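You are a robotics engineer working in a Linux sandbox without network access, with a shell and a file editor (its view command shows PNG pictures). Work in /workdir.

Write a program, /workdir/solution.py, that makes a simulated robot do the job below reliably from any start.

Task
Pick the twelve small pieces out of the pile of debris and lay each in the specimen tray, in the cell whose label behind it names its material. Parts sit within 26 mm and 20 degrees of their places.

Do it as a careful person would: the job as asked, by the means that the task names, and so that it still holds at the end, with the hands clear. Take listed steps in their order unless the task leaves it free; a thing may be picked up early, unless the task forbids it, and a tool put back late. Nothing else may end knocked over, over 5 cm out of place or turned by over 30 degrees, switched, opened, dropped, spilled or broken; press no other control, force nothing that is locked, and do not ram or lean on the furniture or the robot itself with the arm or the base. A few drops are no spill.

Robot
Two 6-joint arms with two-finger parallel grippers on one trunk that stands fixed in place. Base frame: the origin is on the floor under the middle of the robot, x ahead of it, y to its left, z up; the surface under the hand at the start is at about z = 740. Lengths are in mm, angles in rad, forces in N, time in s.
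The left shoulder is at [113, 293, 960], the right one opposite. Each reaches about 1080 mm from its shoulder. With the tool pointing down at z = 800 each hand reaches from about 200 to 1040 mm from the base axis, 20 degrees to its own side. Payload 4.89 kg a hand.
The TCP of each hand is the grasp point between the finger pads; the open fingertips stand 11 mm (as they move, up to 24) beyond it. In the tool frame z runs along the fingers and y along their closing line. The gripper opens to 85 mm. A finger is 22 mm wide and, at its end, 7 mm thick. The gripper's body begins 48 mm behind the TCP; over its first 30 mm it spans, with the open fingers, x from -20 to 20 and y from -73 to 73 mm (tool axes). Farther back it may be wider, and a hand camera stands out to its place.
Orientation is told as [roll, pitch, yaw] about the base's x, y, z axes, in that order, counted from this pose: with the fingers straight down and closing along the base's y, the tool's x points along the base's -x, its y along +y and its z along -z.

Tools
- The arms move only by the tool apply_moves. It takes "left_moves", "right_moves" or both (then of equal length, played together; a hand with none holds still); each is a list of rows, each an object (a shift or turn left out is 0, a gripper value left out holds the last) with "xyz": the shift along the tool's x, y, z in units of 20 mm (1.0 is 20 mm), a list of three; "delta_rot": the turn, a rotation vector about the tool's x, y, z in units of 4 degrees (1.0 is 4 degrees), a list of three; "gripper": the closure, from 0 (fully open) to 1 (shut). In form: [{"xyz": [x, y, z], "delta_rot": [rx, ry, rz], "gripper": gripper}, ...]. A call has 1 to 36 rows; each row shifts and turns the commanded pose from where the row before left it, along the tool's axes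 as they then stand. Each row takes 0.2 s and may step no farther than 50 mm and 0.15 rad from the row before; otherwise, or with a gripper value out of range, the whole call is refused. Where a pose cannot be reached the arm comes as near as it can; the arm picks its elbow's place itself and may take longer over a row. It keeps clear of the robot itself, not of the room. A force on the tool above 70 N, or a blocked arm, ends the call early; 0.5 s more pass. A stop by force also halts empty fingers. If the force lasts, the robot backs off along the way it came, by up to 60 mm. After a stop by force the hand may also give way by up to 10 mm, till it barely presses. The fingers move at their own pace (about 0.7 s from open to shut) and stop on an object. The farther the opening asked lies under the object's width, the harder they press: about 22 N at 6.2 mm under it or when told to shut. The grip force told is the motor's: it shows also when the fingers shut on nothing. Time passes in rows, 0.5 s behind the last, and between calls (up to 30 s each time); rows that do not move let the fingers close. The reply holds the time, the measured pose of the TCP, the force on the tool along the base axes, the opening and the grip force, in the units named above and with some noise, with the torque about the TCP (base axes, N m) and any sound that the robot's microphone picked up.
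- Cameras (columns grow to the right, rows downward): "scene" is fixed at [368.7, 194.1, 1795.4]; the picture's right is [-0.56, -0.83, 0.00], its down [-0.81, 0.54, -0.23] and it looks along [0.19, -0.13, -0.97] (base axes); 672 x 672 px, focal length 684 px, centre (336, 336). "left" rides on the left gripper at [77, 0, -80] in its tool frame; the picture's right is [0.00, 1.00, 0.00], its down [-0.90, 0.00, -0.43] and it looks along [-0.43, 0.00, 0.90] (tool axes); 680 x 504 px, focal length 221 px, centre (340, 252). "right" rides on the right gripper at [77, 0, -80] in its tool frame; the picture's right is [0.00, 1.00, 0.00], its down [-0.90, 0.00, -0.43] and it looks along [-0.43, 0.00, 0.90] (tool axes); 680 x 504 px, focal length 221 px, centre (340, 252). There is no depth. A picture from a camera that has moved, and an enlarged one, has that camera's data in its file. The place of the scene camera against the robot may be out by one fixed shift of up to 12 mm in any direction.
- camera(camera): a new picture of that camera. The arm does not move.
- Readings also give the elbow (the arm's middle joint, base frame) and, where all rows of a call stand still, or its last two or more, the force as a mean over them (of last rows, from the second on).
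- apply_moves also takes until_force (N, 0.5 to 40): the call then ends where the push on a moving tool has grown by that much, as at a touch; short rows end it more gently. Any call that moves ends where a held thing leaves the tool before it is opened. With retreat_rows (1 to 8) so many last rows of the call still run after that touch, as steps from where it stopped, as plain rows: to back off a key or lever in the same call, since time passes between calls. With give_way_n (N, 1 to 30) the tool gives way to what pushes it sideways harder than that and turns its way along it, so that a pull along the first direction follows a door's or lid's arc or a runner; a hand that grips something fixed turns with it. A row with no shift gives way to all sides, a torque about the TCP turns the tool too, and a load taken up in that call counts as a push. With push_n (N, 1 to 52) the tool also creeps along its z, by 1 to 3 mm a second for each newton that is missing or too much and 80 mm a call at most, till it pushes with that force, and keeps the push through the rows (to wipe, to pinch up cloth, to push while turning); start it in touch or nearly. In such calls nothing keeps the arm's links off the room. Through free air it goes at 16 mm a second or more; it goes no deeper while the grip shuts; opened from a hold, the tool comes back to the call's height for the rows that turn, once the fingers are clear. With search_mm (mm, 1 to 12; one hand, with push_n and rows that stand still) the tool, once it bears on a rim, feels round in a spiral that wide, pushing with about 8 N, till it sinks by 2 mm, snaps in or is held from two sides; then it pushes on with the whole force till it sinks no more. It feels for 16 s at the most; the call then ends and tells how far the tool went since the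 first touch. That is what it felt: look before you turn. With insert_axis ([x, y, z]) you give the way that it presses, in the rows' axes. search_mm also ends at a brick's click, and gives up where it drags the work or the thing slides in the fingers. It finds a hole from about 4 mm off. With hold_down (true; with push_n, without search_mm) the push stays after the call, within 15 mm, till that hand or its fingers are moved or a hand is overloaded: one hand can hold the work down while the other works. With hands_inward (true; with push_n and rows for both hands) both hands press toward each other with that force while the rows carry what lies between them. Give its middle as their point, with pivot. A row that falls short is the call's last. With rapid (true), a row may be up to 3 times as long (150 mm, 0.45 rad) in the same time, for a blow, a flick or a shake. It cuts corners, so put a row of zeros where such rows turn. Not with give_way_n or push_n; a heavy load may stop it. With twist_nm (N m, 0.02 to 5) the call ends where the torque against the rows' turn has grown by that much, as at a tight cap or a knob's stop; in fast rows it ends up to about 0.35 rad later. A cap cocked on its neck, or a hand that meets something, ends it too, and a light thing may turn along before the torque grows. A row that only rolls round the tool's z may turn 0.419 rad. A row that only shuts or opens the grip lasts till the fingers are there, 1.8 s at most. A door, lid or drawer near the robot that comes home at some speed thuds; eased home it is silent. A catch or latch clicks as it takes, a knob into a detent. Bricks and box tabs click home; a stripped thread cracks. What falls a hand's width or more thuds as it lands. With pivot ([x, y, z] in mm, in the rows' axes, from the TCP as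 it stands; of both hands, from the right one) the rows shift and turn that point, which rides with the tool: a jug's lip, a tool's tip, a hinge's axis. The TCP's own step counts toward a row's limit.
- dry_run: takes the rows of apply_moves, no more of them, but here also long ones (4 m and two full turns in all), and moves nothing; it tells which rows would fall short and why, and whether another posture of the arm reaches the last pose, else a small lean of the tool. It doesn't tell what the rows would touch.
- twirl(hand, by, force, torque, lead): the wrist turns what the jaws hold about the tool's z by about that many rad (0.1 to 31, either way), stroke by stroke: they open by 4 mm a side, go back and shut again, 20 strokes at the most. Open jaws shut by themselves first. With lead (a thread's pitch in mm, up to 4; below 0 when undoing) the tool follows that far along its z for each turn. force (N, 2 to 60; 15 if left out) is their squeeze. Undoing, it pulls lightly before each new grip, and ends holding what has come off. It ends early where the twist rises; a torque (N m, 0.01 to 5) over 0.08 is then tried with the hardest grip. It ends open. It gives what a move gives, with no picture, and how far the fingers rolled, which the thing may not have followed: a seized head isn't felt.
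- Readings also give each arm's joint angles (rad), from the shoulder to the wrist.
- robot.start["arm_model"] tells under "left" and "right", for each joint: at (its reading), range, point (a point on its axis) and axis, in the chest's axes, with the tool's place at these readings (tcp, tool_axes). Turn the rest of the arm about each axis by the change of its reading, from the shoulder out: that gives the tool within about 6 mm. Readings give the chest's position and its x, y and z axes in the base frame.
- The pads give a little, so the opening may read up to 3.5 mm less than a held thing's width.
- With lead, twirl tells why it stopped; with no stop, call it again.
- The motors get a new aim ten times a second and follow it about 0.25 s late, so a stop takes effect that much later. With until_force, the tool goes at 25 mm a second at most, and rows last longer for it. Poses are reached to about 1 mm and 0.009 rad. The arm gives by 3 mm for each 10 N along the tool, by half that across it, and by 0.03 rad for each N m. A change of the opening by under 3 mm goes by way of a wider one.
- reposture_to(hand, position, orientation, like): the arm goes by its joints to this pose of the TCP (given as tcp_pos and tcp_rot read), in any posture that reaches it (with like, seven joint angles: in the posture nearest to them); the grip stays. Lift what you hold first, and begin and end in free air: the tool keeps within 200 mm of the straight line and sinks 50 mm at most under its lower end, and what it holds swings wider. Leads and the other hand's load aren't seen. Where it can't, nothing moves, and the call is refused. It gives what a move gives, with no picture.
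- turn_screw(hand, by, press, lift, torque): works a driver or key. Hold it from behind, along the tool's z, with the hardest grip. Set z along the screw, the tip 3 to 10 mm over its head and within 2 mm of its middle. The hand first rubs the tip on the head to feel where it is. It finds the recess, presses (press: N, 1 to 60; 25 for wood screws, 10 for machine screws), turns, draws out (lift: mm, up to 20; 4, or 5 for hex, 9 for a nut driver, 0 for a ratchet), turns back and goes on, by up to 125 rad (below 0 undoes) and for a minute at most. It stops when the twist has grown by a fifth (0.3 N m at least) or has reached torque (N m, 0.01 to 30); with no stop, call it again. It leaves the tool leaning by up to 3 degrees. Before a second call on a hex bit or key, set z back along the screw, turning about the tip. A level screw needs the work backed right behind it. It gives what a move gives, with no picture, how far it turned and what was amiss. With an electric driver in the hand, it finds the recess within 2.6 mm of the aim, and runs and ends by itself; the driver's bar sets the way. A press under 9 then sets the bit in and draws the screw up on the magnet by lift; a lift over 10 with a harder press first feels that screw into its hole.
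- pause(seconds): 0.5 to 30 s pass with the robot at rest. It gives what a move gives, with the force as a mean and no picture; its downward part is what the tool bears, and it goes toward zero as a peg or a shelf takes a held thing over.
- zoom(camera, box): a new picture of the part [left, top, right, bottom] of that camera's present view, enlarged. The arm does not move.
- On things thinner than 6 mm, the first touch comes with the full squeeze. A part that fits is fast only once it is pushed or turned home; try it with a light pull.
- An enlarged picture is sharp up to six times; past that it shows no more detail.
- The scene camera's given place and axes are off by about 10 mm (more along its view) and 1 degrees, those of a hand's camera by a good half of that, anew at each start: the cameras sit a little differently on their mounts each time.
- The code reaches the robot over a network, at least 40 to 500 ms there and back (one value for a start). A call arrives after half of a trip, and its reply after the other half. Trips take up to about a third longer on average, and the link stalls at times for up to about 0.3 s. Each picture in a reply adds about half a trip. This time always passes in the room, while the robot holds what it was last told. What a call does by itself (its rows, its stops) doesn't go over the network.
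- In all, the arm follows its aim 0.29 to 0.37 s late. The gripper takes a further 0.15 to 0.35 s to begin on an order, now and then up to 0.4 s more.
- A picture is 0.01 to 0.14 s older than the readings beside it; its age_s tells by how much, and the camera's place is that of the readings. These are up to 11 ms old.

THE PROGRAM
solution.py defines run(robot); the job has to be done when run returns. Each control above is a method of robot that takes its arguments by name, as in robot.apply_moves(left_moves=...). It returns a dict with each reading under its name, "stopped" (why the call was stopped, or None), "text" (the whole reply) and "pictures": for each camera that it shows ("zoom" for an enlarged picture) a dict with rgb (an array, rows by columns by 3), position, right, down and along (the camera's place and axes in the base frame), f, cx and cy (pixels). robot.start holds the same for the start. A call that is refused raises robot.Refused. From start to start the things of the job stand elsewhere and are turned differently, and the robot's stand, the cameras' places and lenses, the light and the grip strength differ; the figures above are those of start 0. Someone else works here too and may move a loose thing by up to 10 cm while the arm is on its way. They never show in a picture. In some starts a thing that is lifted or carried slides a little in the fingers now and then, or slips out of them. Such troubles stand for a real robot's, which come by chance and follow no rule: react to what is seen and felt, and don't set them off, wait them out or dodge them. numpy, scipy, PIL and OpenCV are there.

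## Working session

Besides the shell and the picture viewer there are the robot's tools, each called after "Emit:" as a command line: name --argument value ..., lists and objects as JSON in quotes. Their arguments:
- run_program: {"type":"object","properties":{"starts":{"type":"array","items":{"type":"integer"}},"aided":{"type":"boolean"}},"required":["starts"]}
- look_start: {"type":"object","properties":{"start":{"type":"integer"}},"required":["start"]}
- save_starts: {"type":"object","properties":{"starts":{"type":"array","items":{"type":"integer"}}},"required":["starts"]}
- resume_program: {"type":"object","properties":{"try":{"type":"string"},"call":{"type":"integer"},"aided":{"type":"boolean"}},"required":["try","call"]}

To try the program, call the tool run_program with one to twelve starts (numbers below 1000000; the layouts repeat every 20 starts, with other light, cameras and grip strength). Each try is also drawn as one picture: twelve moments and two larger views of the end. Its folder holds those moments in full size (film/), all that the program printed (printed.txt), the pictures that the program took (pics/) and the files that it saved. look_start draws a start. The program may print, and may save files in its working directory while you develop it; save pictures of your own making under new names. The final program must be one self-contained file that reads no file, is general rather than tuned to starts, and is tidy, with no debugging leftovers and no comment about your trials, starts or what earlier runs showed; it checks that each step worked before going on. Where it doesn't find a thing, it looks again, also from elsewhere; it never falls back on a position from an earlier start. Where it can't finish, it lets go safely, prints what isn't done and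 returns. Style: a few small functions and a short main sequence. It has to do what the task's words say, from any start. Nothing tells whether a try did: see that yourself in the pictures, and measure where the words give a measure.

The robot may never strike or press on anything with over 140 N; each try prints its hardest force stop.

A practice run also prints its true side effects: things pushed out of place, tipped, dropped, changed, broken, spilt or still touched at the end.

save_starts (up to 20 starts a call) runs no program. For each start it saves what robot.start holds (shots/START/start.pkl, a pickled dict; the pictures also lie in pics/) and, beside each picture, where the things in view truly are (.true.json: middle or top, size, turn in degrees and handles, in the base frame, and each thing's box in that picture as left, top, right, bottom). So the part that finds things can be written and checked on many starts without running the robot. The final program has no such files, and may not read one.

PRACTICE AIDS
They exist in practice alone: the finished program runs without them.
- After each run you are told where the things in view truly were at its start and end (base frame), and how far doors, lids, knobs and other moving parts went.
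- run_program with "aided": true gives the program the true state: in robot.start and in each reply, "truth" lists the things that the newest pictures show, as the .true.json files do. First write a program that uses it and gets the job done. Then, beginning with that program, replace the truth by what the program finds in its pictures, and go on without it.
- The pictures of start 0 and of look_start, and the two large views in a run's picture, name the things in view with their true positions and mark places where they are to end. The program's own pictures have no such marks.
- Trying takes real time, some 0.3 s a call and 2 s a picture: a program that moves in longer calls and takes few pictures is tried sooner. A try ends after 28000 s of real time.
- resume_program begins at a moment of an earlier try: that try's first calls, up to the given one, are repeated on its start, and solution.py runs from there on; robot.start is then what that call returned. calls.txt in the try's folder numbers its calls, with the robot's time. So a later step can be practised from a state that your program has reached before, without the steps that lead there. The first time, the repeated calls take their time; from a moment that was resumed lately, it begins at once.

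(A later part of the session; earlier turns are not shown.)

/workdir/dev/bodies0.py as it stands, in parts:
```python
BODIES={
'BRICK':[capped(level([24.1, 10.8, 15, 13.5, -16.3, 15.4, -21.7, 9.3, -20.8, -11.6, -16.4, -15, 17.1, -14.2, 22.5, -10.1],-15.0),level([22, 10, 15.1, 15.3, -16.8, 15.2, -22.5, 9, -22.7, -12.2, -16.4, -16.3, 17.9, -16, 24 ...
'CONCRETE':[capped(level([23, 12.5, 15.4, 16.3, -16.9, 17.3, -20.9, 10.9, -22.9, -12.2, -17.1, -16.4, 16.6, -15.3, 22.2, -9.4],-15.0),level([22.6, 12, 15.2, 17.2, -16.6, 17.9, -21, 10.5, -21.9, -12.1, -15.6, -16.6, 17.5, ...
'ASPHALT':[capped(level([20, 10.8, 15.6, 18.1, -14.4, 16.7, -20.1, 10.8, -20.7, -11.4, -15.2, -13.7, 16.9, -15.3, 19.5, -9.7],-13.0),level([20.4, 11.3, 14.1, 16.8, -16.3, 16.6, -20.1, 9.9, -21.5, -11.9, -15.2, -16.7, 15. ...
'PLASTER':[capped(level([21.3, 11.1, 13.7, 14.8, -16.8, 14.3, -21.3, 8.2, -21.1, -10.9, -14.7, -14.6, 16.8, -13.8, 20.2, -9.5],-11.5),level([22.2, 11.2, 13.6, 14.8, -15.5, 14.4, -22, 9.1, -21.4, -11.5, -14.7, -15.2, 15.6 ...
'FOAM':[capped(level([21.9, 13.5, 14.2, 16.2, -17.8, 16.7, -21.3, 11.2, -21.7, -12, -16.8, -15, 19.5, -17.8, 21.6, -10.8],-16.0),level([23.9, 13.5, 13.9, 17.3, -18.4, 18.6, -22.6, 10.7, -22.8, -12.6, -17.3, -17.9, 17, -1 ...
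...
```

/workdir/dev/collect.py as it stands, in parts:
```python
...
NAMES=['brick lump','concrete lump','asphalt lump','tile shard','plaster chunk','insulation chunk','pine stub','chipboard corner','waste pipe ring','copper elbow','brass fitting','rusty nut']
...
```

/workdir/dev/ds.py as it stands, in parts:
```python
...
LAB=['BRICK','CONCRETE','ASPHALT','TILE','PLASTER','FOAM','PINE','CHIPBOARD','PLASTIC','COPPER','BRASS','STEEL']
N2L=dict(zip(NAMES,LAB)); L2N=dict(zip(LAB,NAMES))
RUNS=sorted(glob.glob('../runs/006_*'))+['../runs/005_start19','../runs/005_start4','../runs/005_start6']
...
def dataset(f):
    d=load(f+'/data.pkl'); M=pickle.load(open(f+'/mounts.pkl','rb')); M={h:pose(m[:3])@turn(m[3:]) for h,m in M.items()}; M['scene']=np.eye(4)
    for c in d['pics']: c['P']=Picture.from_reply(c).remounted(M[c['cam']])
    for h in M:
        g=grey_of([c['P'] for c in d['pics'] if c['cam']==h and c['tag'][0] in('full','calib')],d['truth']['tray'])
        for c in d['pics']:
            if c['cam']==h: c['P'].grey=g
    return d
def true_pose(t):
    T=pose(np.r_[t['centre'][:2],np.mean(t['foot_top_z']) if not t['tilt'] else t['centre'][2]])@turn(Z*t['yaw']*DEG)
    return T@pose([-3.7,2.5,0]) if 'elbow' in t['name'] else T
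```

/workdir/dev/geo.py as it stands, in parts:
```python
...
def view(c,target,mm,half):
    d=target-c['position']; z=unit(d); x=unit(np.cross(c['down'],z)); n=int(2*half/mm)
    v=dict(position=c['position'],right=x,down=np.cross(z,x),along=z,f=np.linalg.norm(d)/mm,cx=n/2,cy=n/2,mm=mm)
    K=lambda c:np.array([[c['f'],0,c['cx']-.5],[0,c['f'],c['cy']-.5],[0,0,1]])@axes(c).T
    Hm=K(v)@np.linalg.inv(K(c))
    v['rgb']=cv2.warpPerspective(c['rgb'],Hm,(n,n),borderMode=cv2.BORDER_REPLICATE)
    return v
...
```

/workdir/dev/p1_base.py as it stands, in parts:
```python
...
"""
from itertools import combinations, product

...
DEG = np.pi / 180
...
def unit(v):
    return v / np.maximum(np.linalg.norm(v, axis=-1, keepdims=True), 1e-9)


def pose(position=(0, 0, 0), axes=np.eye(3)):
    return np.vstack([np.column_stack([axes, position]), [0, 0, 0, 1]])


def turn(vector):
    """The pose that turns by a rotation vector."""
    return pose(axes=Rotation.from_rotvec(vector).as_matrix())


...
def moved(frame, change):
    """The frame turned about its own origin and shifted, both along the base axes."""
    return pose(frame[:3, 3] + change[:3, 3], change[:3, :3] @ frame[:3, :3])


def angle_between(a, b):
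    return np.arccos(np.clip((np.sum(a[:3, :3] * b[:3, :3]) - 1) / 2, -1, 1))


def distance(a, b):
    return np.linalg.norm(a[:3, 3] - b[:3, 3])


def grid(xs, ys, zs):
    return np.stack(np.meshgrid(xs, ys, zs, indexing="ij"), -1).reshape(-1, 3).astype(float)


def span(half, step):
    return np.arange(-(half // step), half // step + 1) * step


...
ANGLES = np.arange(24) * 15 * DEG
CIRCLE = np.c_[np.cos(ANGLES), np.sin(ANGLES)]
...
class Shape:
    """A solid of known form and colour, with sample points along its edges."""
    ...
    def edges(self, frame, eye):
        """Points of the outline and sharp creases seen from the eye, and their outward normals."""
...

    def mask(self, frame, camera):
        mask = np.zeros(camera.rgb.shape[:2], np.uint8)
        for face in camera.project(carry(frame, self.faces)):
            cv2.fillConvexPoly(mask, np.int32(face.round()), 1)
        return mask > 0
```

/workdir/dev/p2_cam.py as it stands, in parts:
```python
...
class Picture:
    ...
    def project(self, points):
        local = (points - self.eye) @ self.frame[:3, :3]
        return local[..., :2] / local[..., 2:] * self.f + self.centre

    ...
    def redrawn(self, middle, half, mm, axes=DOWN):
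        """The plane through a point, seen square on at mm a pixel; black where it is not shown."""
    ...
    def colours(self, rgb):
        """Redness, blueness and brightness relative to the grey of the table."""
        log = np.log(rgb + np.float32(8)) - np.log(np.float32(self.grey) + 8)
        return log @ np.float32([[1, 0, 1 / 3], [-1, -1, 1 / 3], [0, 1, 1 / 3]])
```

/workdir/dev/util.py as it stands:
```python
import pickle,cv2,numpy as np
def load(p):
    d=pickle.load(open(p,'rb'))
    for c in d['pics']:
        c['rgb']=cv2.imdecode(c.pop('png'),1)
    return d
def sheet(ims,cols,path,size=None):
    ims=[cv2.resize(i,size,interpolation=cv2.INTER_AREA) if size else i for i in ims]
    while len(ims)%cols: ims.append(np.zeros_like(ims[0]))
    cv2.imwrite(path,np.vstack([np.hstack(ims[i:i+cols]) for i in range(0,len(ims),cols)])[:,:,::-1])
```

View /workdir/start0/pics/000_scene.png

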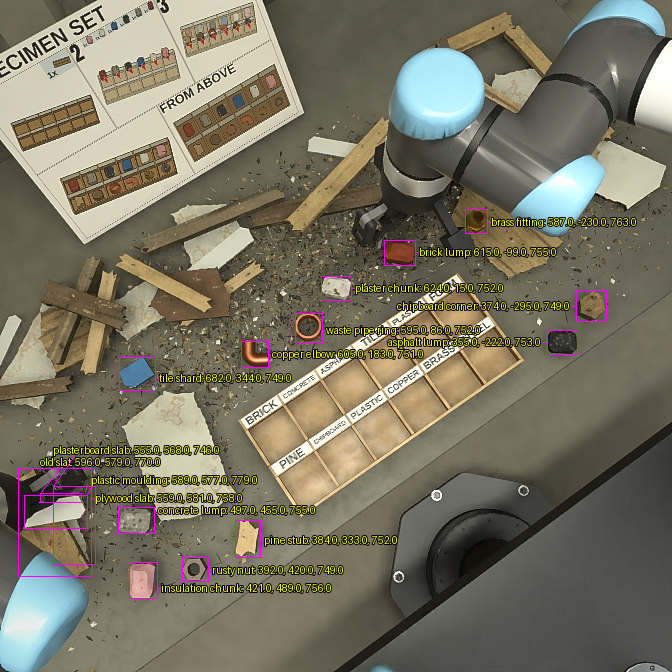

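```bash
cd /workdir/dev; cat geo.py shapefit.py col.py; python -c "
import pickle
from util import *
d=load('../runs/006_start22/data.pkl')
for k,v in d['truth'].items(): print(k,v)
" | cut -c1-400
```

```text
import numpy as np, cv2
from scipy.spatial import cKDTree
from scipy.spatial.transform import Rotation as Rot
from cal import axes, proj, corrected
def unit(v): return v/np.maximum(np.linalg.norm(v,axis=-1,keepdims=True),1e-9)
class Shape:
    def __init__(s,rings,crease=.75):
        rings=np.array(rings,float); m,n=rings.shape[:2]
        s.rings=rings; V=rings.reshape(-1,3)
        tris=[]
        for i in range(m-1):
            for j in range(n):
                a,b,c,d=i*n+j,i*n+(j+1)%n,(i+1)*n+(j+1)%n,(i+1)*n+j
                tris+= [(a,b,c),(a,c,d)] if np.cross(V[b]-V[a],V[c]-V[a])@(V[d]-V[a])<=0 else [(a,b,d),(b,c,d)]
        _,first,inv=np.unique(V.round(3)+0.,axis=0,return_index=True,return_inverse=True)
        tris=np.array([t for t in first[inv.ravel()][tris] if len(set(t))==3])
        N=unit(np.cross(V[tris[:,1]]-V[tris[:,0]],V[tris[:,2]]-V[tris[:,0]]))
        face={(t[k],t[k-2]):f for f,t in enumerate(tris) for k in range(3)}
        S=[]
        for (a,b),f in face.items():
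            g=face.get((b,a))
            if a<b and g is not None and N[f]@N[g]<.9995:
                k=max(1,round(np.linalg.norm(V[b]-V[a])/1.5))
                S+=[(a,b,f,g,(i+.5)/k) for i in range(k)]
        S=np.array(S); s.a,s.b,f,g=S[:,:4].astype(int).T; s.t=S[:,4:]
        s.V,s.tris,s.N=V,tris,N
        s.p=V[s.a]*(1-s.t)+V[s.b]*s.t; s.d=unit(V[s.b]-V[s.a]); s.n1,s.n2=N[f],N[g]
        s.sharp=(s.n1*s.n2).sum(1)<crease
    def edges(s,eye):
        ray=eye-s.p
        f1,f2=(s.n1*ray).sum(1)>0,(s.n2*ray).sum(1)>0
        i=np.flatnonzero((f1!=f2)|(f1&s.sharp))
        T=s.V[s.tris]-eye; T=T[(T[:,0]*s.N).sum(1)<-1e-3]
        w=np.linalg.inv(T.transpose(0,2,1))@-ray[i].T
        i=i[~((w.min(1)>1e-6)&(w.sum(1)>1+.5/np.linalg.norm(eye))).any(0)]
        out=unit(np.cross(s.d[i],ray[i])); out*=np.sign((out*(s.n1+s.n2)[i]).sum(1)+1e-9)[:,None]
        return i,out,(f1!=f2)[i]
def ring(xy,z): return np.c_[xy,np.broadcast_to(z,len(xy))]
def capped(rings): return [np.tile(np.mean(rings[0],0),(len(rings[0]),1)),*rings,np.tile(np.mean(rings[-1],0),(len(rings[0]),1))]
def prism(xy,z0,z1): return capped([ring(xy,z0),ring(xy,z1)])
A=np.arange(24)*np.pi/12; CIRCLE=np.c_[np.cos(A),np.sin(A)]
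HEX=CIRCLE/np.cos((A+np.pi/6)%(np.pi/3)-np.pi/6)[:,None]
def turned(*prof): return [ring(o*r,z) for o,r,z in prof+prof[:1]]
def elbow(r=11,R=13,leg=17,c=9.5):
    cen=[(c-R-leg,-c,0)]+[(c-R+R*np.sin(a),-c+R-R*np.cos(a),a) for a in np.linspace(0,np.pi/2,7)]+[(c,R-c+leg,np.pi/2)]
    return capped([np.c_[x-r*np.sin(a)*CIRCLE[::2,0],y+r*np.cos(a)*CIRCLE[::2,0],r*CIRCLE[::2,1]] for x,y,a in cen])
def view(c,target,mm,half):
    d=target-c['position']; z=unit(d); x=unit(np.cross(c['down'],z)); n=int(2*half/mm)
    v=dict(position=c['position'],right=x,down=np.cross(z,x),along=z,f=np.linalg.norm(d)/mm,cx=n/2,cy=n/2,mm=mm)
    K=lambda c:np.array([[c['f'],0,c['cx']-.5],[0,c['f'],c['cy']-.5],[0,0,1]])@axes(c).T
    Hm=K(v)@np.linalg.inv(K(c))
    v['rgb']=cv2.warpPerspective(c['rgb'],Hm,(n,n),borderMode=cv2.BORDER_REPLICATE)
    return v
def edge_points(v,lo=.008,hi=.018):
    L=cv2.GaussianBlur(np.log(v['rgb'].astype(np.float32)+20),(0,0),1.1)
    gx,gy=cv2.Sobel(L,-1,1,0)/8,cv2.Sobel(L,-1,0,1)/8
    E=cv2.Canny(np.int16(gx*5000),np.int16(gy*5000),lo*5000,hi*5000,L2gradient=True)
    r,c=np.nonzero(E); g=np.stack([gx[r,c],gy[r,c]],2)
    g=g[np.arange(len(r)),(g**2).sum(2).argmax(1)]
    return np.c_[c,r].astype(float),unit(g),np.linalg.norm(g,axis=1)
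def draw(v,sh,R,p,im=None,col=(0,255,0)):
    im=v['rgb'].copy() if im is None else im
    i,out,sil=sh.edges(R.T@(v['position']-p))
    for u,s in zip(proj(v,sh.p[i]@R.T+p),sil): cv2.circle(im,(int(round(u[0])),int(round(u[1]))),1,col if s else (0,200,255),-1)
    return im
from geo import *
from util import *
from mot import NAMES
import pickle,sys
d=load('../runs/004_start0/data.pkl'); mounts=pickle.load(open('mounts0.pkl','rb'))
def px(pts,k): return np.array([((x-480*(k%4)-240)/8,(240-(y-480*(k//4)))/8) for x,y in pts])
LUMP={0:([(417,157),(362,120),(107,120),(57,167),(57,338),(110,371),(380,369),(430,325)],[(360,185),(325,162),(158,167),(128,195),(133,305),(160,332),(335,330),(365,300)],30),
1:([(902,142),(838,104),(590,100),(552,155),(544,337),(596,373),(860,370),(898,320)],[(843,168),(803,145),(642,148),(618,180),(608,295),(640,318),(810,325),(840,290)],30),
2:([(1364,152),(1313,104),(1072,106),(1040,162),(1029,335),(1076,372),(1330,362),(1373,320)],[(1310,185),(1280,160),(1118,155),(1095,185),(1085,295),(1115,320),(1280,318),(1315,290)],26),
4:([(418,632),(348,604),(110,606),(68,650),(72,808),(122,840),(365,835),(408,797)],[(352,665),(315,645),(155,640),(125,665),(138,773),(160,792),(320,792),(355,765)],23),
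5:([(913,610),(835,578),(575,572),(540,635),(540,820),(583,863),(857,853),(905,805)],[(845,635),(800,615),(630,625),(600,660),(592,785),(625,805),(805,798),(838,775)],32)}
POLY={3:([(1863,197),(1778,108),(1502,108),(1502,376),(1842,376)],1,9),
6:([(1406,691),(1371,655),(1385,606),(1200,615),(1020,608),(1018,648),(994,688),(1048,716),(1063,747),(1046,829),(1195,823),(1335,828),(1313,789),(1363,717)],-12,12),
7:([(1862,743),(1815,665),(1780,572),(1690,578),(1592,574),(1583,615),(1548,660),(1527,708),(1498,736),(1526,800),(1536,867),(1680,863),(1757,868),(1800,797)],-9.5,9.5)}
def setup(k,n):
    if k in LUMP:
        o,t,h=LUMP[k]; o,t=px(o,k),px(t,k)
        x0=np.r_[o.ravel(),o.ravel(),t.ravel(),np.full(8,.2*h),np.full(8,h/2)]
        return x0,np.r_[np.full(48,1.5),np.full(8,2.5),np.full(8,.7)],lambda x:capped([ring(x[:16].reshape(8,2),-h/2),ring(x[16:32].reshape(8,2),x[48:56]),ring(x[32:48].reshape(8,2),x[56:64])])
    if k in POLY:
        o,z0,z1=POLY[k]; o=px(o,k)
        return np.r_[o.ravel(),z0,z1],np.r_[np.ones(o.size),2 if k==3 else .01,1],lambda x:prism(x[:-2].reshape(-1,2),x[-2],x[-1])
    if k==8: return np.array([20,16.8,-12,12,0,0]),np.ones(6),lambda x:np.array(turned((CIRCLE,x[0],x[2]),(CIRCLE,x[0],x[3]),(CIRCLE,x[1],x[3]),(CIRCLE,x[1],x[2])))+[x[4],x[5],0]
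    if k==9: return np.array([11,13,17,9.5,-4.5,3.5]),np.array([1,1,1,.001,1,1]),lambda x:np.array(elbow(*x[:4]))+[x[4],x[5],0]
    if k==10: return np.array([15,13,9,-14,-3,14,0,0]),np.ones(8),lambda x:np.array(turned((HEX,x[0],x[3]),(HEX,x[0],x[4]),(CIRCLE,x[1],x[4]),(CIRCLE,x[1],x[5]),(CIRCLE,x[2],x[5]),(CIRCLE,x[2],x[3])))+[x[6],x[7],0]
    if k==11: return np.array([15,9,-9,9,0,0]),np.ones(6),lambda x:np.array(turned((HEX,x[0],x[2]),(HEX,x[0],x[3]),(CIRCLE,x[1],x[3]),(CIRCLE,x[1],x[2])))+[x[4],x[5],0]
if __name__=='__main__':
  ims=[];res={}
  for k,n in enumerate(NAMES):
    t=d['truth'][n]; R=Rot.from_euler('z',t['yaw'],degrees=True).as_matrix(); p=np.r_[t['centre'][:2],np.mean(t['foot_top_z'])]
    VS=[view(corrected(c,mounts[c['cam']]),p,.2,38) for c in d['pics'] if c['tag'][0]==n]
    for v in VS:
        q,g,m=edge_points(v); v['q']=np.r_[q,q]; v['g']=np.r_[g,-g]; v['tree']=cKDTree(np.c_[v['q']*.2,v['g']*4])
    x0,sd,make=setup(k,n); x=x0.astype(float)
    for sig in [1.5]*4+[1]*4+[.6]*5+[.3]*6:
        sh=Shape(make(x),.8 if k not in LUMP else .93); D=np.stack([(np.array(make(x+.01*e)).reshape(-1,3)-sh.V)/.01 for e in np.eye(len(x))],2)
        J=[];r=[];W=[]
        for v in VS:
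            i,out,sil=sh.edges(R.T@(v['position']-p)); P=sh.p[i]@R.T+p; u=proj(v,P); nn=unit(proj(v,P+.1*out@R.T)-u)
            dist,j=v['tree'].query(np.c_[u*.2,nn*4]); e=((v['q'][j]-u)*nn).sum(1)*.2
            W.append(np.exp(-.5*(dist/(sig+.15))**2)*np.where(sil,1,.4)); r.append(e)
            J.append(np.einsum('nk,nkp->np',out,D[sh.a[i]]*(1-sh.t[i,:,None])+D[sh.b[i]]*sh.t[i,:,None]))
        J,r,W=np.vstack(J),np.concatenate(r),np.concatenate(W)
        x+=np.linalg.solve(J.T@(J*W[:,None])+np.diag(.6/sd**2+.5),J.T@(W*r)-.6*(x-x0)/sd**2)
    res[n]=x; print(n,round(W.mean(),2),np.median(abs(r)).round(2),x.round(1).tolist())
    sh=Shape(make(x),.8 if k not in LUMP else .93)
    ims+=[draw(VS[i],sh,R,p)[25:355,25:355] for i in (0,3,6)]
  sheet(ims,6,'a.png'); pickle.dump(res,open('shape0.pkl','wb'))
for f in ('p1_base.py','p2_cam.py','bodies0.py','ds.py'): exec(open(f).read())
SH={l:Shape(b,[0]) for l,b in BODIES.items()}
C={l:[] for l in LAB+['bg']}
for f in RUNS:
    d=dataset(f)
    for n in NAMES:
        t=d['truth'][n]; T=true_pose(t); l=N2L[n]
        if t['tilt']: continue
        for c in d['pics']:
            if c['tag'][0]!=n: continue
            v=c['P'].redrawn(T[:3,3],45,.3); m=SH[l].mask(T,v); ok=v.rgb.all(2)
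            col=v.colours(cv2.GaussianBlur(v.rgb,(0,0),1.5))
            C[l].append(col[(cv2.erode(np.uint8(m),np.ones((7,7)))>0)&ok][::10]); C['bg'].append(col[~m&ok][::60])
pickle.dump(C,open('col.pkl','wb'))
ims=[]
for l in C:
    c=np.vstack(C[l]); print(l,np.percentile(c,[5,50,95],axis=0).T.round(2).tolist(),np.array([np.median(x,0) for x in C[l]]).std(0).round(3))
    row=[]
    for (a,ra),(b,rb) in (((0,(-.8,1.2)),(1,(-1.2,.8))),((0,(-.8,1.2)),(2,(-2,1.2))),((1,(-1.2,.8)),(2,(-2,1.2)))):
        H=np.histogram2d(c[:,b],c[:,a],200,[rb,ra])[0]; im=cv2.applyColorMap(np.uint8(255*np.sqrt(H/H.max())),cv2.COLORMAP_TURBO)[::-1,:,::-1].copy(); row.append(im)
    im=np.hstack(row); cv2.putText(im,l,(5,15),0,.5,(255,255,255)); ims.append(im)
sheet(ims,3,'a.png')
brick lump {'name': 'brick lump', 'centre': [464.0, -372.0, 764.0], 'size': [49.0, 32.0, 30.0], 'yaw': 89.0, 'tilt': 0, 'foot_top_z': [749.0, 779.0]}
concrete lump {'name': 'concrete lump', 'centre': [516.0, 331.0, 762.0], 'size': [46.0, 35.0, 30.0], 'yaw': 22.0, 'tilt': 22, 'foot_top_z': [738.0, 785.0]}
asphalt lump {'name': 'asphalt lump', 'centre': [306.0, -401.0, 753.0], 'size': [43.0, 34.0, 26.0], 'yaw': -65.0, 'tilt': 0, 'foot_top_z': [740.0, 766.0]}
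tile shard {'name': 'tile shard', 'centre': [515.0, 90.0, 749.0], 'size': [46.0, 34.0, 18.0], 'yaw': -69.0, 'tilt': 0, 'foot_top_z': [740.0, 758.0]}
plaster chunk {'name': 'plaster chunk', 'centre': [499.0, -72.0, 752.0], 'size': [44.0, 32.0, 23.0], 'yaw': -113.0, 'tilt': 0, 'foot_top_z': [740.0, 763.0]}
insulation chunk {'name': 'insulation chunk', 'centre': [308.0, 402.0, 756.0], 'size': [48.0, 37.0, 32.0], 'yaw': -102.0, 'tilt': 0, 'foot_top_z': [740.0, 772.0]}
pine stub {'name': 'pine stub', 'centre': [404.0, 348.0, 754.0], 'size': [52.0, 28.0, 24.0], 'yaw': -172.0, 'tilt': 90, 'foot_top_z': [740.0, 768.0]}
chipboard corner {'name': 'chipboard corner', 'centre': [297.0, -302.0, 749.0], 'size': [46.0, 37.0, 19.0], 'yaw': 22.0, 'tilt': 0, 'foot_top_z': [740.0, 759.0]}
waste pipe ring {'name': 'waste pipe ring', 'centre': [470.0, 1.0, 752.0], 'size': [40.0, 40.0, 24.0], 'yaw': -90.0, 'tilt': 0, 'foot_top_z': [740.0, 764.0]}
copper elbow {'name': 'copper elbow', 'centre': [516.0, -248.0, 751.0], 'size': [48.0, 46.0, 31.0], 'yaw': 69.0, 'tilt': 0, 'foot_top_z': [736.0, 766.0]}
brass fitting {'name': 'brass fitting', 'centre': [352.0, -480.0, 754.0], 'size': [35.0, 30.0, 28.0], 'yaw': -123.0, 'tilt': 0, 'foot_top_z': [740.0, 768.0]}
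rusty nut {'name': 'rusty nut', 'centre': [292.0, 291.0, 749.0], 'size': [30.0, 35.0, 18.0], 'yaw': 13.0, 'tilt': 0, 'foot_top_z': [740.0, 758.0]}
old slat {'name': 'old slat', 'centre': [649.0, -153.0, 746.0], 'size': [262.0, 35.0, 12.0], 'yaw': -113.0, 'tilt': 0, 'foot_top_z': [740.0, 752.0]}
plywood slab {'name': 'plywood slab', 'centre': [459.0, 481.0, 758.0], 'size': [176.0, 84.0, 12.0], 'yaw': -1.0, 'tilt': 0, 'foot_top_z': [752.0, 764.0]}
plastic moulding {'name': 'plastic moulding', 'centre': [489.0, 477.0, 779.0], 'size': [177.0, 32.0, 6.0], 'yaw': -115.0, 'tilt': 0, 'foot_top_z': [776.0, 782.0]}
faced slab {'name': 'faced slab', 'centre': [429.0, -568.0, 746.0], 'size': [152.0, 100.0, 12.0], 'yaw': -151.0, 'tilt': 0, 'foot_top_z': [740.0, 752.0]}
tray [336. -60. 740.]
specimen tray {'name': 'specimen tray', 'centre': [350.0, -50.0, 752.0], 'size': [407.0, 169.0, 24.0], 'yaw': -90.0, 'tilt': 0, 'foot_top_z': [740.0, 764.0]}
long pine slat {'name': 'long pine slat', 'centre': [616.0, 70.0, 749.0], 'size': [158.0, 21.0, 18.0], 'yaw': -87.0, 'tilt': 0, 'foot_top_z': [740.0, 758.0]}
hardboard slab {'name': 'hardboard slab', 'centre': [641.0, 110.0, 761.0], 'size': [130.0, 82.0, 6.0], 'yaw': -119.0, 'tilt': 0, 'foot_top_z': [758.0, 764.0]}
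plasterboard slab {'name': 'plasterboard slab', 'centre': [455.0, 468.0, 746.0], 'size': [160.0, 94.0, 12.0], 'yaw': -13.0, 'tilt': 0, 'foot_top_z': [740.0, 752.0]}
```

```bash
cd /workdir/dev; cat > colours0.py <<'E'
COL={'BRICK':[(.6,-.2,-.3),(.11,.09,.6)],'CONCRETE':[(-.01,.03,.15),(.035,.045,.45)],'ASPHALT':[(-.05,.11,-.85),(.08,.07,.45)],
'TILE':[(-.38,.37,0),(.2,.12,.7)],'PLASTER':[(-.01,.05,.55),(.06,.05,.4)],'FOAM':[(.26,.13,.35),(.06,.05,.55)],
'PINE':[(.12,-.18,.2),(.04,.06,.6)],'CHIPBOARD':[(.11,-.17,-.2),(.05,.06,.6)],'PLASTIC':[(.56,-.34,-.5),(.17,.15,.7)],
'COPPER':[(.45,-.29,-.2),(.11,.12,.7)],'BRASS':[(.2,-.88,-.5),(.15,.32,.8)],'STEEL':[(.08,.01,-.3),(.04,.06,.7)]}
E
cat > p3_fit.py <<'E'
# ---------------------------------------------------------------- matching shapes to pictures

HEADINGS = CIRCLE[::2].astype(np.float32)


class Sight:
    """The edges in a part of a picture, each weighted by how well its inner side fits a colour."""

    def __init__(self, picture, shape, middle, half, mm):
        self.shape, self.mm, self.view = shape, mm, picture.redrawn(middle, half, mm)
        rgb = cv2.GaussianBlur(np.float32(self.view.rgb), (0, 0), 1.1)
        self.likeness = shape.likeness(self.view.colours(rgb))
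        slope = np.stack([cv2.Sobel(np.log(rgb + 20), -1, *d) for d in ((1, 0), (0, 1))]) / 8
        found = cv2.Canny(*np.int16(slope * 5000), 40, 90, L2gradient=True)
        found[:4] = found[-4:] = found[:, :4] = found[:, -4:] = 0
        rows, columns = np.nonzero(found)
        slope = slope[:, rows, columns]
        normals = unit(slope[:, np.arange(len(rows)), (slope ** 2).sum(0).argmax(1)].T)
        self.pixels, self.normals = np.tile(np.c_[columns, rows], (2, 1)), np.r_[normals, -normals]
        inner = np.int32((self.pixels - 3 * self.normals).round())
        self.weights = 0.35 + 0.65 * np.sqrt(self.likeness[inner[:, 1], inner[:, 0]])

    def outline(self, frame):
        """The shape's edges at a pose: points and normals, in space and in the picture."""
        points, out = self.shape.edges(frame, self.view.eye)
        pixels = self.view.project(points)
        return points, out, pixels, unit(self.view.project(points + 0.1 * out) - pixels)

    def votes(self, frames, shifts):
        """A rough measure of fit for each of the poses at each of the shifts."""
        size, reach = len(self.likeness), np.ones((int(1.5 / self.mm) * 2 + 1,) * 2)
        maps = np.zeros((len(HEADINGS), size, size), np.float32)
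        maps[:, self.pixels[:, 1], self.pixels[:, 0]] = 0
        for layer, heading in zip(maps, HEADINGS):
            aligned = self.weights * np.maximum(self.normals @ heading, 0) ** 8
            np.maximum.at(layer, (self.pixels[:, 1], self.pixels[:, 0]), aligned)
            layer[:] = cv2.GaussianBlur(cv2.dilate(layer, reach), (0, 0), 0.8 / self.mm)
        middle = frames[0][:3, 3]
        steps = np.int32((self.view.project(middle + shifts) - self.view.project(middle)).round()) @ [1, size]
        votes = []
        for frame in frames:
            _, _, pixels, normals = (a[::2] for a in self.outline(frame))
            index = np.int32(pixels.round()) @ [1, size] + (normals @ HEADINGS.T).argmax(1) * size ** 2
            votes.append(maps.take(index + steps[:, None], mode="clip").mean(1))
        return np.array(votes)

    @cached_property
    def tree(self):
        return cKDTree(np.c_[self.pixels * self.mm, 4 * self.normals])

    def pull(self, frame, slack):
        """How the nearest edges draw the shape: Jacobian, offsets (mm) and weights."""
        points, out, pixels, normals = self.outline(frame)
        gaps, nearest = self.tree.query(np.c_[pixels * self.mm, 4 * normals])
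        offsets = ((self.pixels[nearest] - pixels) * normals).sum(1) * self.mm
        weights = self.weights[nearest] * np.exp(-0.5 * (offsets / slack) ** 2 - 0.5 * (gaps / (slack + 0.8)) ** 2)
        return np.c_[out, np.cross(points - frame[:3, 3], out)], offsets, weights


def settle(sights, frame, slacks, stiffness=(0.5, 0.5, 0.5, 200, 200, 200)):
    """Moves a pose onto the edges; gives the share of the outline that they bear out, and the pose."""
    for slack in slacks:
        rows, offsets, weights = map(np.concatenate, zip(*(s.pull(frame, slack) for s in sights)))
        step = np.linalg.solve(rows.T * weights @ rows + np.diag(stiffness), rows.T * weights @ offsets)
        frame = moved(frame, pose(step[:3]) @ turn(step[3:]))
    return weights.mean(), frame
E
python - <<'E'
import re
s=open('p1_base.py').read()
s=s.replace("from itertools import","from functools import cached_property\nfrom itertools import")
s=s.replace("""    def mask(self, frame, camera):""","""    def likeness(self, colours):
        return np.exp(-0.5 * (((colours - self.colour[0]) / self.colour[1]) ** 2).sum(-1))

    def mask(self, frame, camera):""")
open('p1_base.py','w').write(s)
E
cat > t_fit.py <<'E'
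for f in ('p1_base.py','p2_cam.py','p3_fit.py','bodies0.py','colours0.py','ds.py'): exec(open(f).read())
SH={l:Shape(b,COL[l]) for l,b in BODIES.items()}
YAWS=[turn(Z*a) for a in ANGLES]
TILTS=[np.eye(4)]+[turn(20*DEG*np.r_[d,0]) for d in CIRCLE[::4]]
SIDES=[turn(a*90*DEG) for a in (X,-X,Y,-Y,2*X)]
SYM={l:[np.eye(4)] for l in LAB}
SYM['PLASTIC']=[y@f for y in YAWS for f in (np.eye(4),turn(X*np.pi))]
SYM['STEEL']=[y@f for y in YAWS[::4] for f in (np.eye(4),turn(X*np.pi))]
SYM['BRASS']=YAWS[::4]
SYM['COPPER']=[np.eye(4),turn(unit(X-Y)*np.pi)]
def rots(l):
    out=[]
    for r in [y@t for t in TILTS+SIDES for y in YAWS]:
        if not out or (np.einsum('nij,sij->ns',np.array(out),np.array([r@s for s in SYM[l]]))<3.99).all(): out.append(r)
    return out
ROT={l:rots(l) for l in LAB}
def rerr(l,a,b): return min(angle_between(a@s,b) for s in SYM[l])/DEG
def locate(l,pics,middle,reach=20):
    sh=SH[l]
    rough=[Sight(p,sh,middle,reach+36,.6) for p in pics]
    frames=[pose(middle)@r for r in ROT[l]]
    shifts=grid(span(reach,2),span(reach,2),[-4,0,4,8,12])
    votes=sum(s.votes(frames,shifts) for s in rough)/len(rough)
    seeds=[]
    for k in np.argsort(-votes.max(1)):
        F=pose(shifts[votes[k].argmax()])@frames[k]
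        if all(distance(F,G)>8 or rerr(l,F,G)>25 for G in seeds): seeds.append(F)
        if len(seeds)==10: break
    fits=sorted((settle(rough,F,[2,2,1.5,1.5,1,1,.7]) for F in seeds),key=lambda x:-x[0])
    best=fits[0][1]
    fine=[Sight(p,sh,best[:3,3],38,.2) for p in pics]
    cands=[F for _,F in fits[:4] if distance(F,best)<10]+[best@turn(a*np.pi) for a in (X,Y,Z)]
    fits=sorted((settle(fine,F,[1.5,1.5,1,1,.7,.7,.5,.5,.35,.35,.35]) for F in cands),key=lambda x:-x[0])
    best=fits[0][1]
    like=np.mean([s.likeness[sh.mask(best,s.view)].mean() for s in fine])
    return fits,like,fine
def draw(s,F):
    im=s.view.rgb.copy(); _,_,w=s.pull(F,.35)
    for u,k in zip(s.outline(F)[2],w): cv2.circle(im,(int(round(u[0])),int(round(u[1]))),1,(0,255,0) if k>.3 else (255,0,0),-1)
    return im
if __name__=='__main__':
    print({l:len(r) for l,r in ROT.items()})
    rng=np.random.default_rng(0); bad=[]; R={l:[] for l in LAB}; keep=[]
    for f in RUNS[int(sys.argv[1])::2]:
        d=dataset(f)
        for n in NAMES:
            t=d['truth'][n]; T=true_pose(t); l=N2L[n]
            pics=[c['P'] for c in d['pics'] if c['tag'] in((n,'A'),(n,'B'))]
            if not pics: continue
            t0=time.time()
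            mid=np.r_[T[:2,3]+rng.uniform(-12,12,2),740-SH[l].corners[:,2].min()]
            fits,like,fine=locate(l,pics,mid); sc,F=fits[0]
            alt=max([s for s,G in fits if rerr(l,F,G)>20]+[0])
            e=rerr(l,F,T); tilt=np.degrees(np.arccos(F[2,2]))
            R[l].append((sc,sc-alt,like))
            keep.append((f,n,F))
            if distance(F,T)>2.5 or e>4 or sc-alt<.03:
                print(f[-7:],l,'sc %.2f alt %.2f like %.2f'%(sc,alt,like),(F-T)[:3,3].round(1),'rot %.1f tilt %.0f/%d'%(e,tilt,t['tilt']),'%.1fs'%(time.time()-t0)); bad+=[draw(s,F) for s in fine]
    for l in LAB: print(l,np.min(R[l],0).round(2),np.mean(R[l],0).round(2))
    if bad: sheet(bad[:30],6,'ab'[int(sys.argv[1])]+'.png',(300,300))
    pickle.dump(keep,open('fits%s.pkl'%sys.argv[1],'wb'))
E
export OMP_NUM_THREADS=1 OPENBLAS_NUM_THREADS=1; time (python t_fit.py 0 > o0.txt 2>&1 & python t_fit.py 1 > o1.txt 2>&1; wait); cat o0.txt o1.txt
```

```text
{'BRICK': 288, 'CONCRETE': 288, 'ASPHALT': 288, 'TILE': 288, 'PLASTER': 288, 'FOAM': 288, 'PINE': 288, 'CHIPBOARD': 288, 'PLASTIC': 25, 'COPPER': 216, 'BRASS': 80, 'STEEL': 52}
start21 PINE sc 0.68 alt 0.50 like 0.74 [0.3 0.6 0.1] rot 23.1 tilt 23/25 0.8s
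start29 CONCRETE sc 0.53 alt 0.48 like 0.78 [-0.7  0.5 -0.7] rot 31.5 tilt 31/30 1.0s
start29 PINE sc 0.70 alt 0.45 like 0.77 [ 0.   0.4 -0.7] rot 19.7 tilt 20/21 0.9s
start29 BRASS sc 0.68 alt 0.34 like 0.50 [-0.2 -0.2 -0.9] rot 19.8 tilt 20/20 0.7s
start35 BRICK sc 0.64 alt 0.40 like 0.80 [0.2 0.  0.6] rot 21.6 tilt 22/22 1.0s
start19 PINE sc 0.64 alt 0.54 like 0.79 [ 0.3  0.8 -0.3] rot 17.8 tilt 18/19 0.9s
start19 BRASS sc 0.35 alt 0.29 like 0.55 [-2.5  2.1  1.9] rot 23.2 tilt 22/29 0.8s
_start6 BRICK sc 0.58 alt 0.50 like 0.76 [-0.7  0.3 -0.9] rot 21.0 tilt 21/19 1.0s
BRICK [0.58 0.08 0.67] [0.6  0.17 0.75]
CONCRETE [0.52 0.05 0.63] [0.54 0.11 0.73]
ASPHALT [0.51 0.04 0.54] [0.55 0.09 0.68]
TILE [0.58 0.12 0.52] [0.63 0.15 0.62]
PLASTER [0.43 0.08 0.24] [0.54 0.09 0.61]
FOAM [0.61 0.23 0.65] [0.62 0.27 0.75]
PINE [0.55 0.11 0.62] [0.63 0.18 0.73]
CHIPBOARD [0.51 0.15 0.29] [0.61 0.2  0.61]
PLASTIC [0.56 0.34 0.47] [0.63 0.4  0.5 ]
COPPER [0.64 0.36 0.6 ] [0.68 0.41 0.65]
BRASS [0.35 0.06 0.5 ] [0.61 0.26 0.55]
STEEL [0.65 0.26 0.54] [0.67 0.37 0.6 ]
{'BRICK': 288, 'CONCRETE': 288, 'ASPHALT': 288, 'TILE': 288, 'PLASTER': 288, 'FOAM': 288, 'PINE': 288, 'CHIPBOARD': 288, 'PLASTIC': 25, 'COPPER': 216, 'BRASS': 80, 'STEEL': 52}
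start22 CONCRETE sc 0.55 alt 0.44 like 0.79 [-0.  -1.1  0.3] rot 22.7 tilt 23/22 1.0s
start22 ASPHALT sc 0.49 alt 0.48 like 0.74 [-1.  -0.5  0.3] rot 2.8 tilt 3/0 1.0s
start22 PINE sc 0.62 alt 0.58 like 0.70 [-0.1 -0.3  0.5] rot 90.2 tilt 90/90 1.1s
start22 CHIPBOARD sc 0.41 alt 0.39 like 0.72 [-0.4  0.3  2.2] rot 15.9 tilt 16/0 0.8s
start27 ASPHALT sc 0.52 alt 0.52 like 0.69 [0.6 0.1 0. ] rot 1.6 tilt 1/0 1.1s
start27 PINE sc 0.53 alt 0.36 like 0.57 [ 0.3 -0.6  0.4] rot 18.0 tilt 18/19 0.9s
start30 CONCRETE sc 0.55 alt 0.44 like 0.74 [ 0.2  0.4 -0.2] rot 18.4 tilt 18/18 0.9s
start38 PLASTER sc 0.47 alt 0.43 like 0.78 [ 1.7 -0.6 -7.4] rot 178.0 tilt 178/0 0.9s
start38 PINE sc 0.63 alt 0.49 like 0.73 [ 1.  -0.  -1.5] rot 16.6 tilt 17/20 1.1s
_start4 BRICK sc 0.42 alt 0.39 like 0.75 [ 0.3 -0.1 -7. ] rot 173.9 tilt 172/25 1.1s
_start4 CONCRETE sc 0.52 alt 0.45 like 0.72 [-1.2  0.3  0.2] rot 28.1 tilt 28/27 1.0s
BRICK [0.42 0.03 0.75] [0.55 0.12 0.77]
CONCRETE [0.52 0.07 0.71] [0.54 0.1  0.75]
ASPHALT [0.49 0.   0.67] [0.55 0.08 0.73]
TILE [0.62 0.13 0.67] [0.68 0.18 0.72]
PLASTER [0.47 0.04 0.62] [0.54 0.08 0.73]
FOAM [0.58 0.24 0.79] [0.63 0.26 0.81]
PINE [0.52 0.05 0.57] [0.57 0.13 0.69]
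CHIPBOARD [0.41 0.02 0.67] [0.58 0.17 0.7 ]
PLASTIC [0.61 0.36 0.48] [0.64 0.41 0.53]
COPPER [0.66 0.26 0.62] [0.68 0.36 0.68]
BRASS [0.67 0.22 0.55] [0.7  0.31 0.62]
STEEL [0.66 0.34 0.61] [0.68 0.37 0.63]
real	1m10.484s
user	1m56.204s
sys	0m13.679s
```

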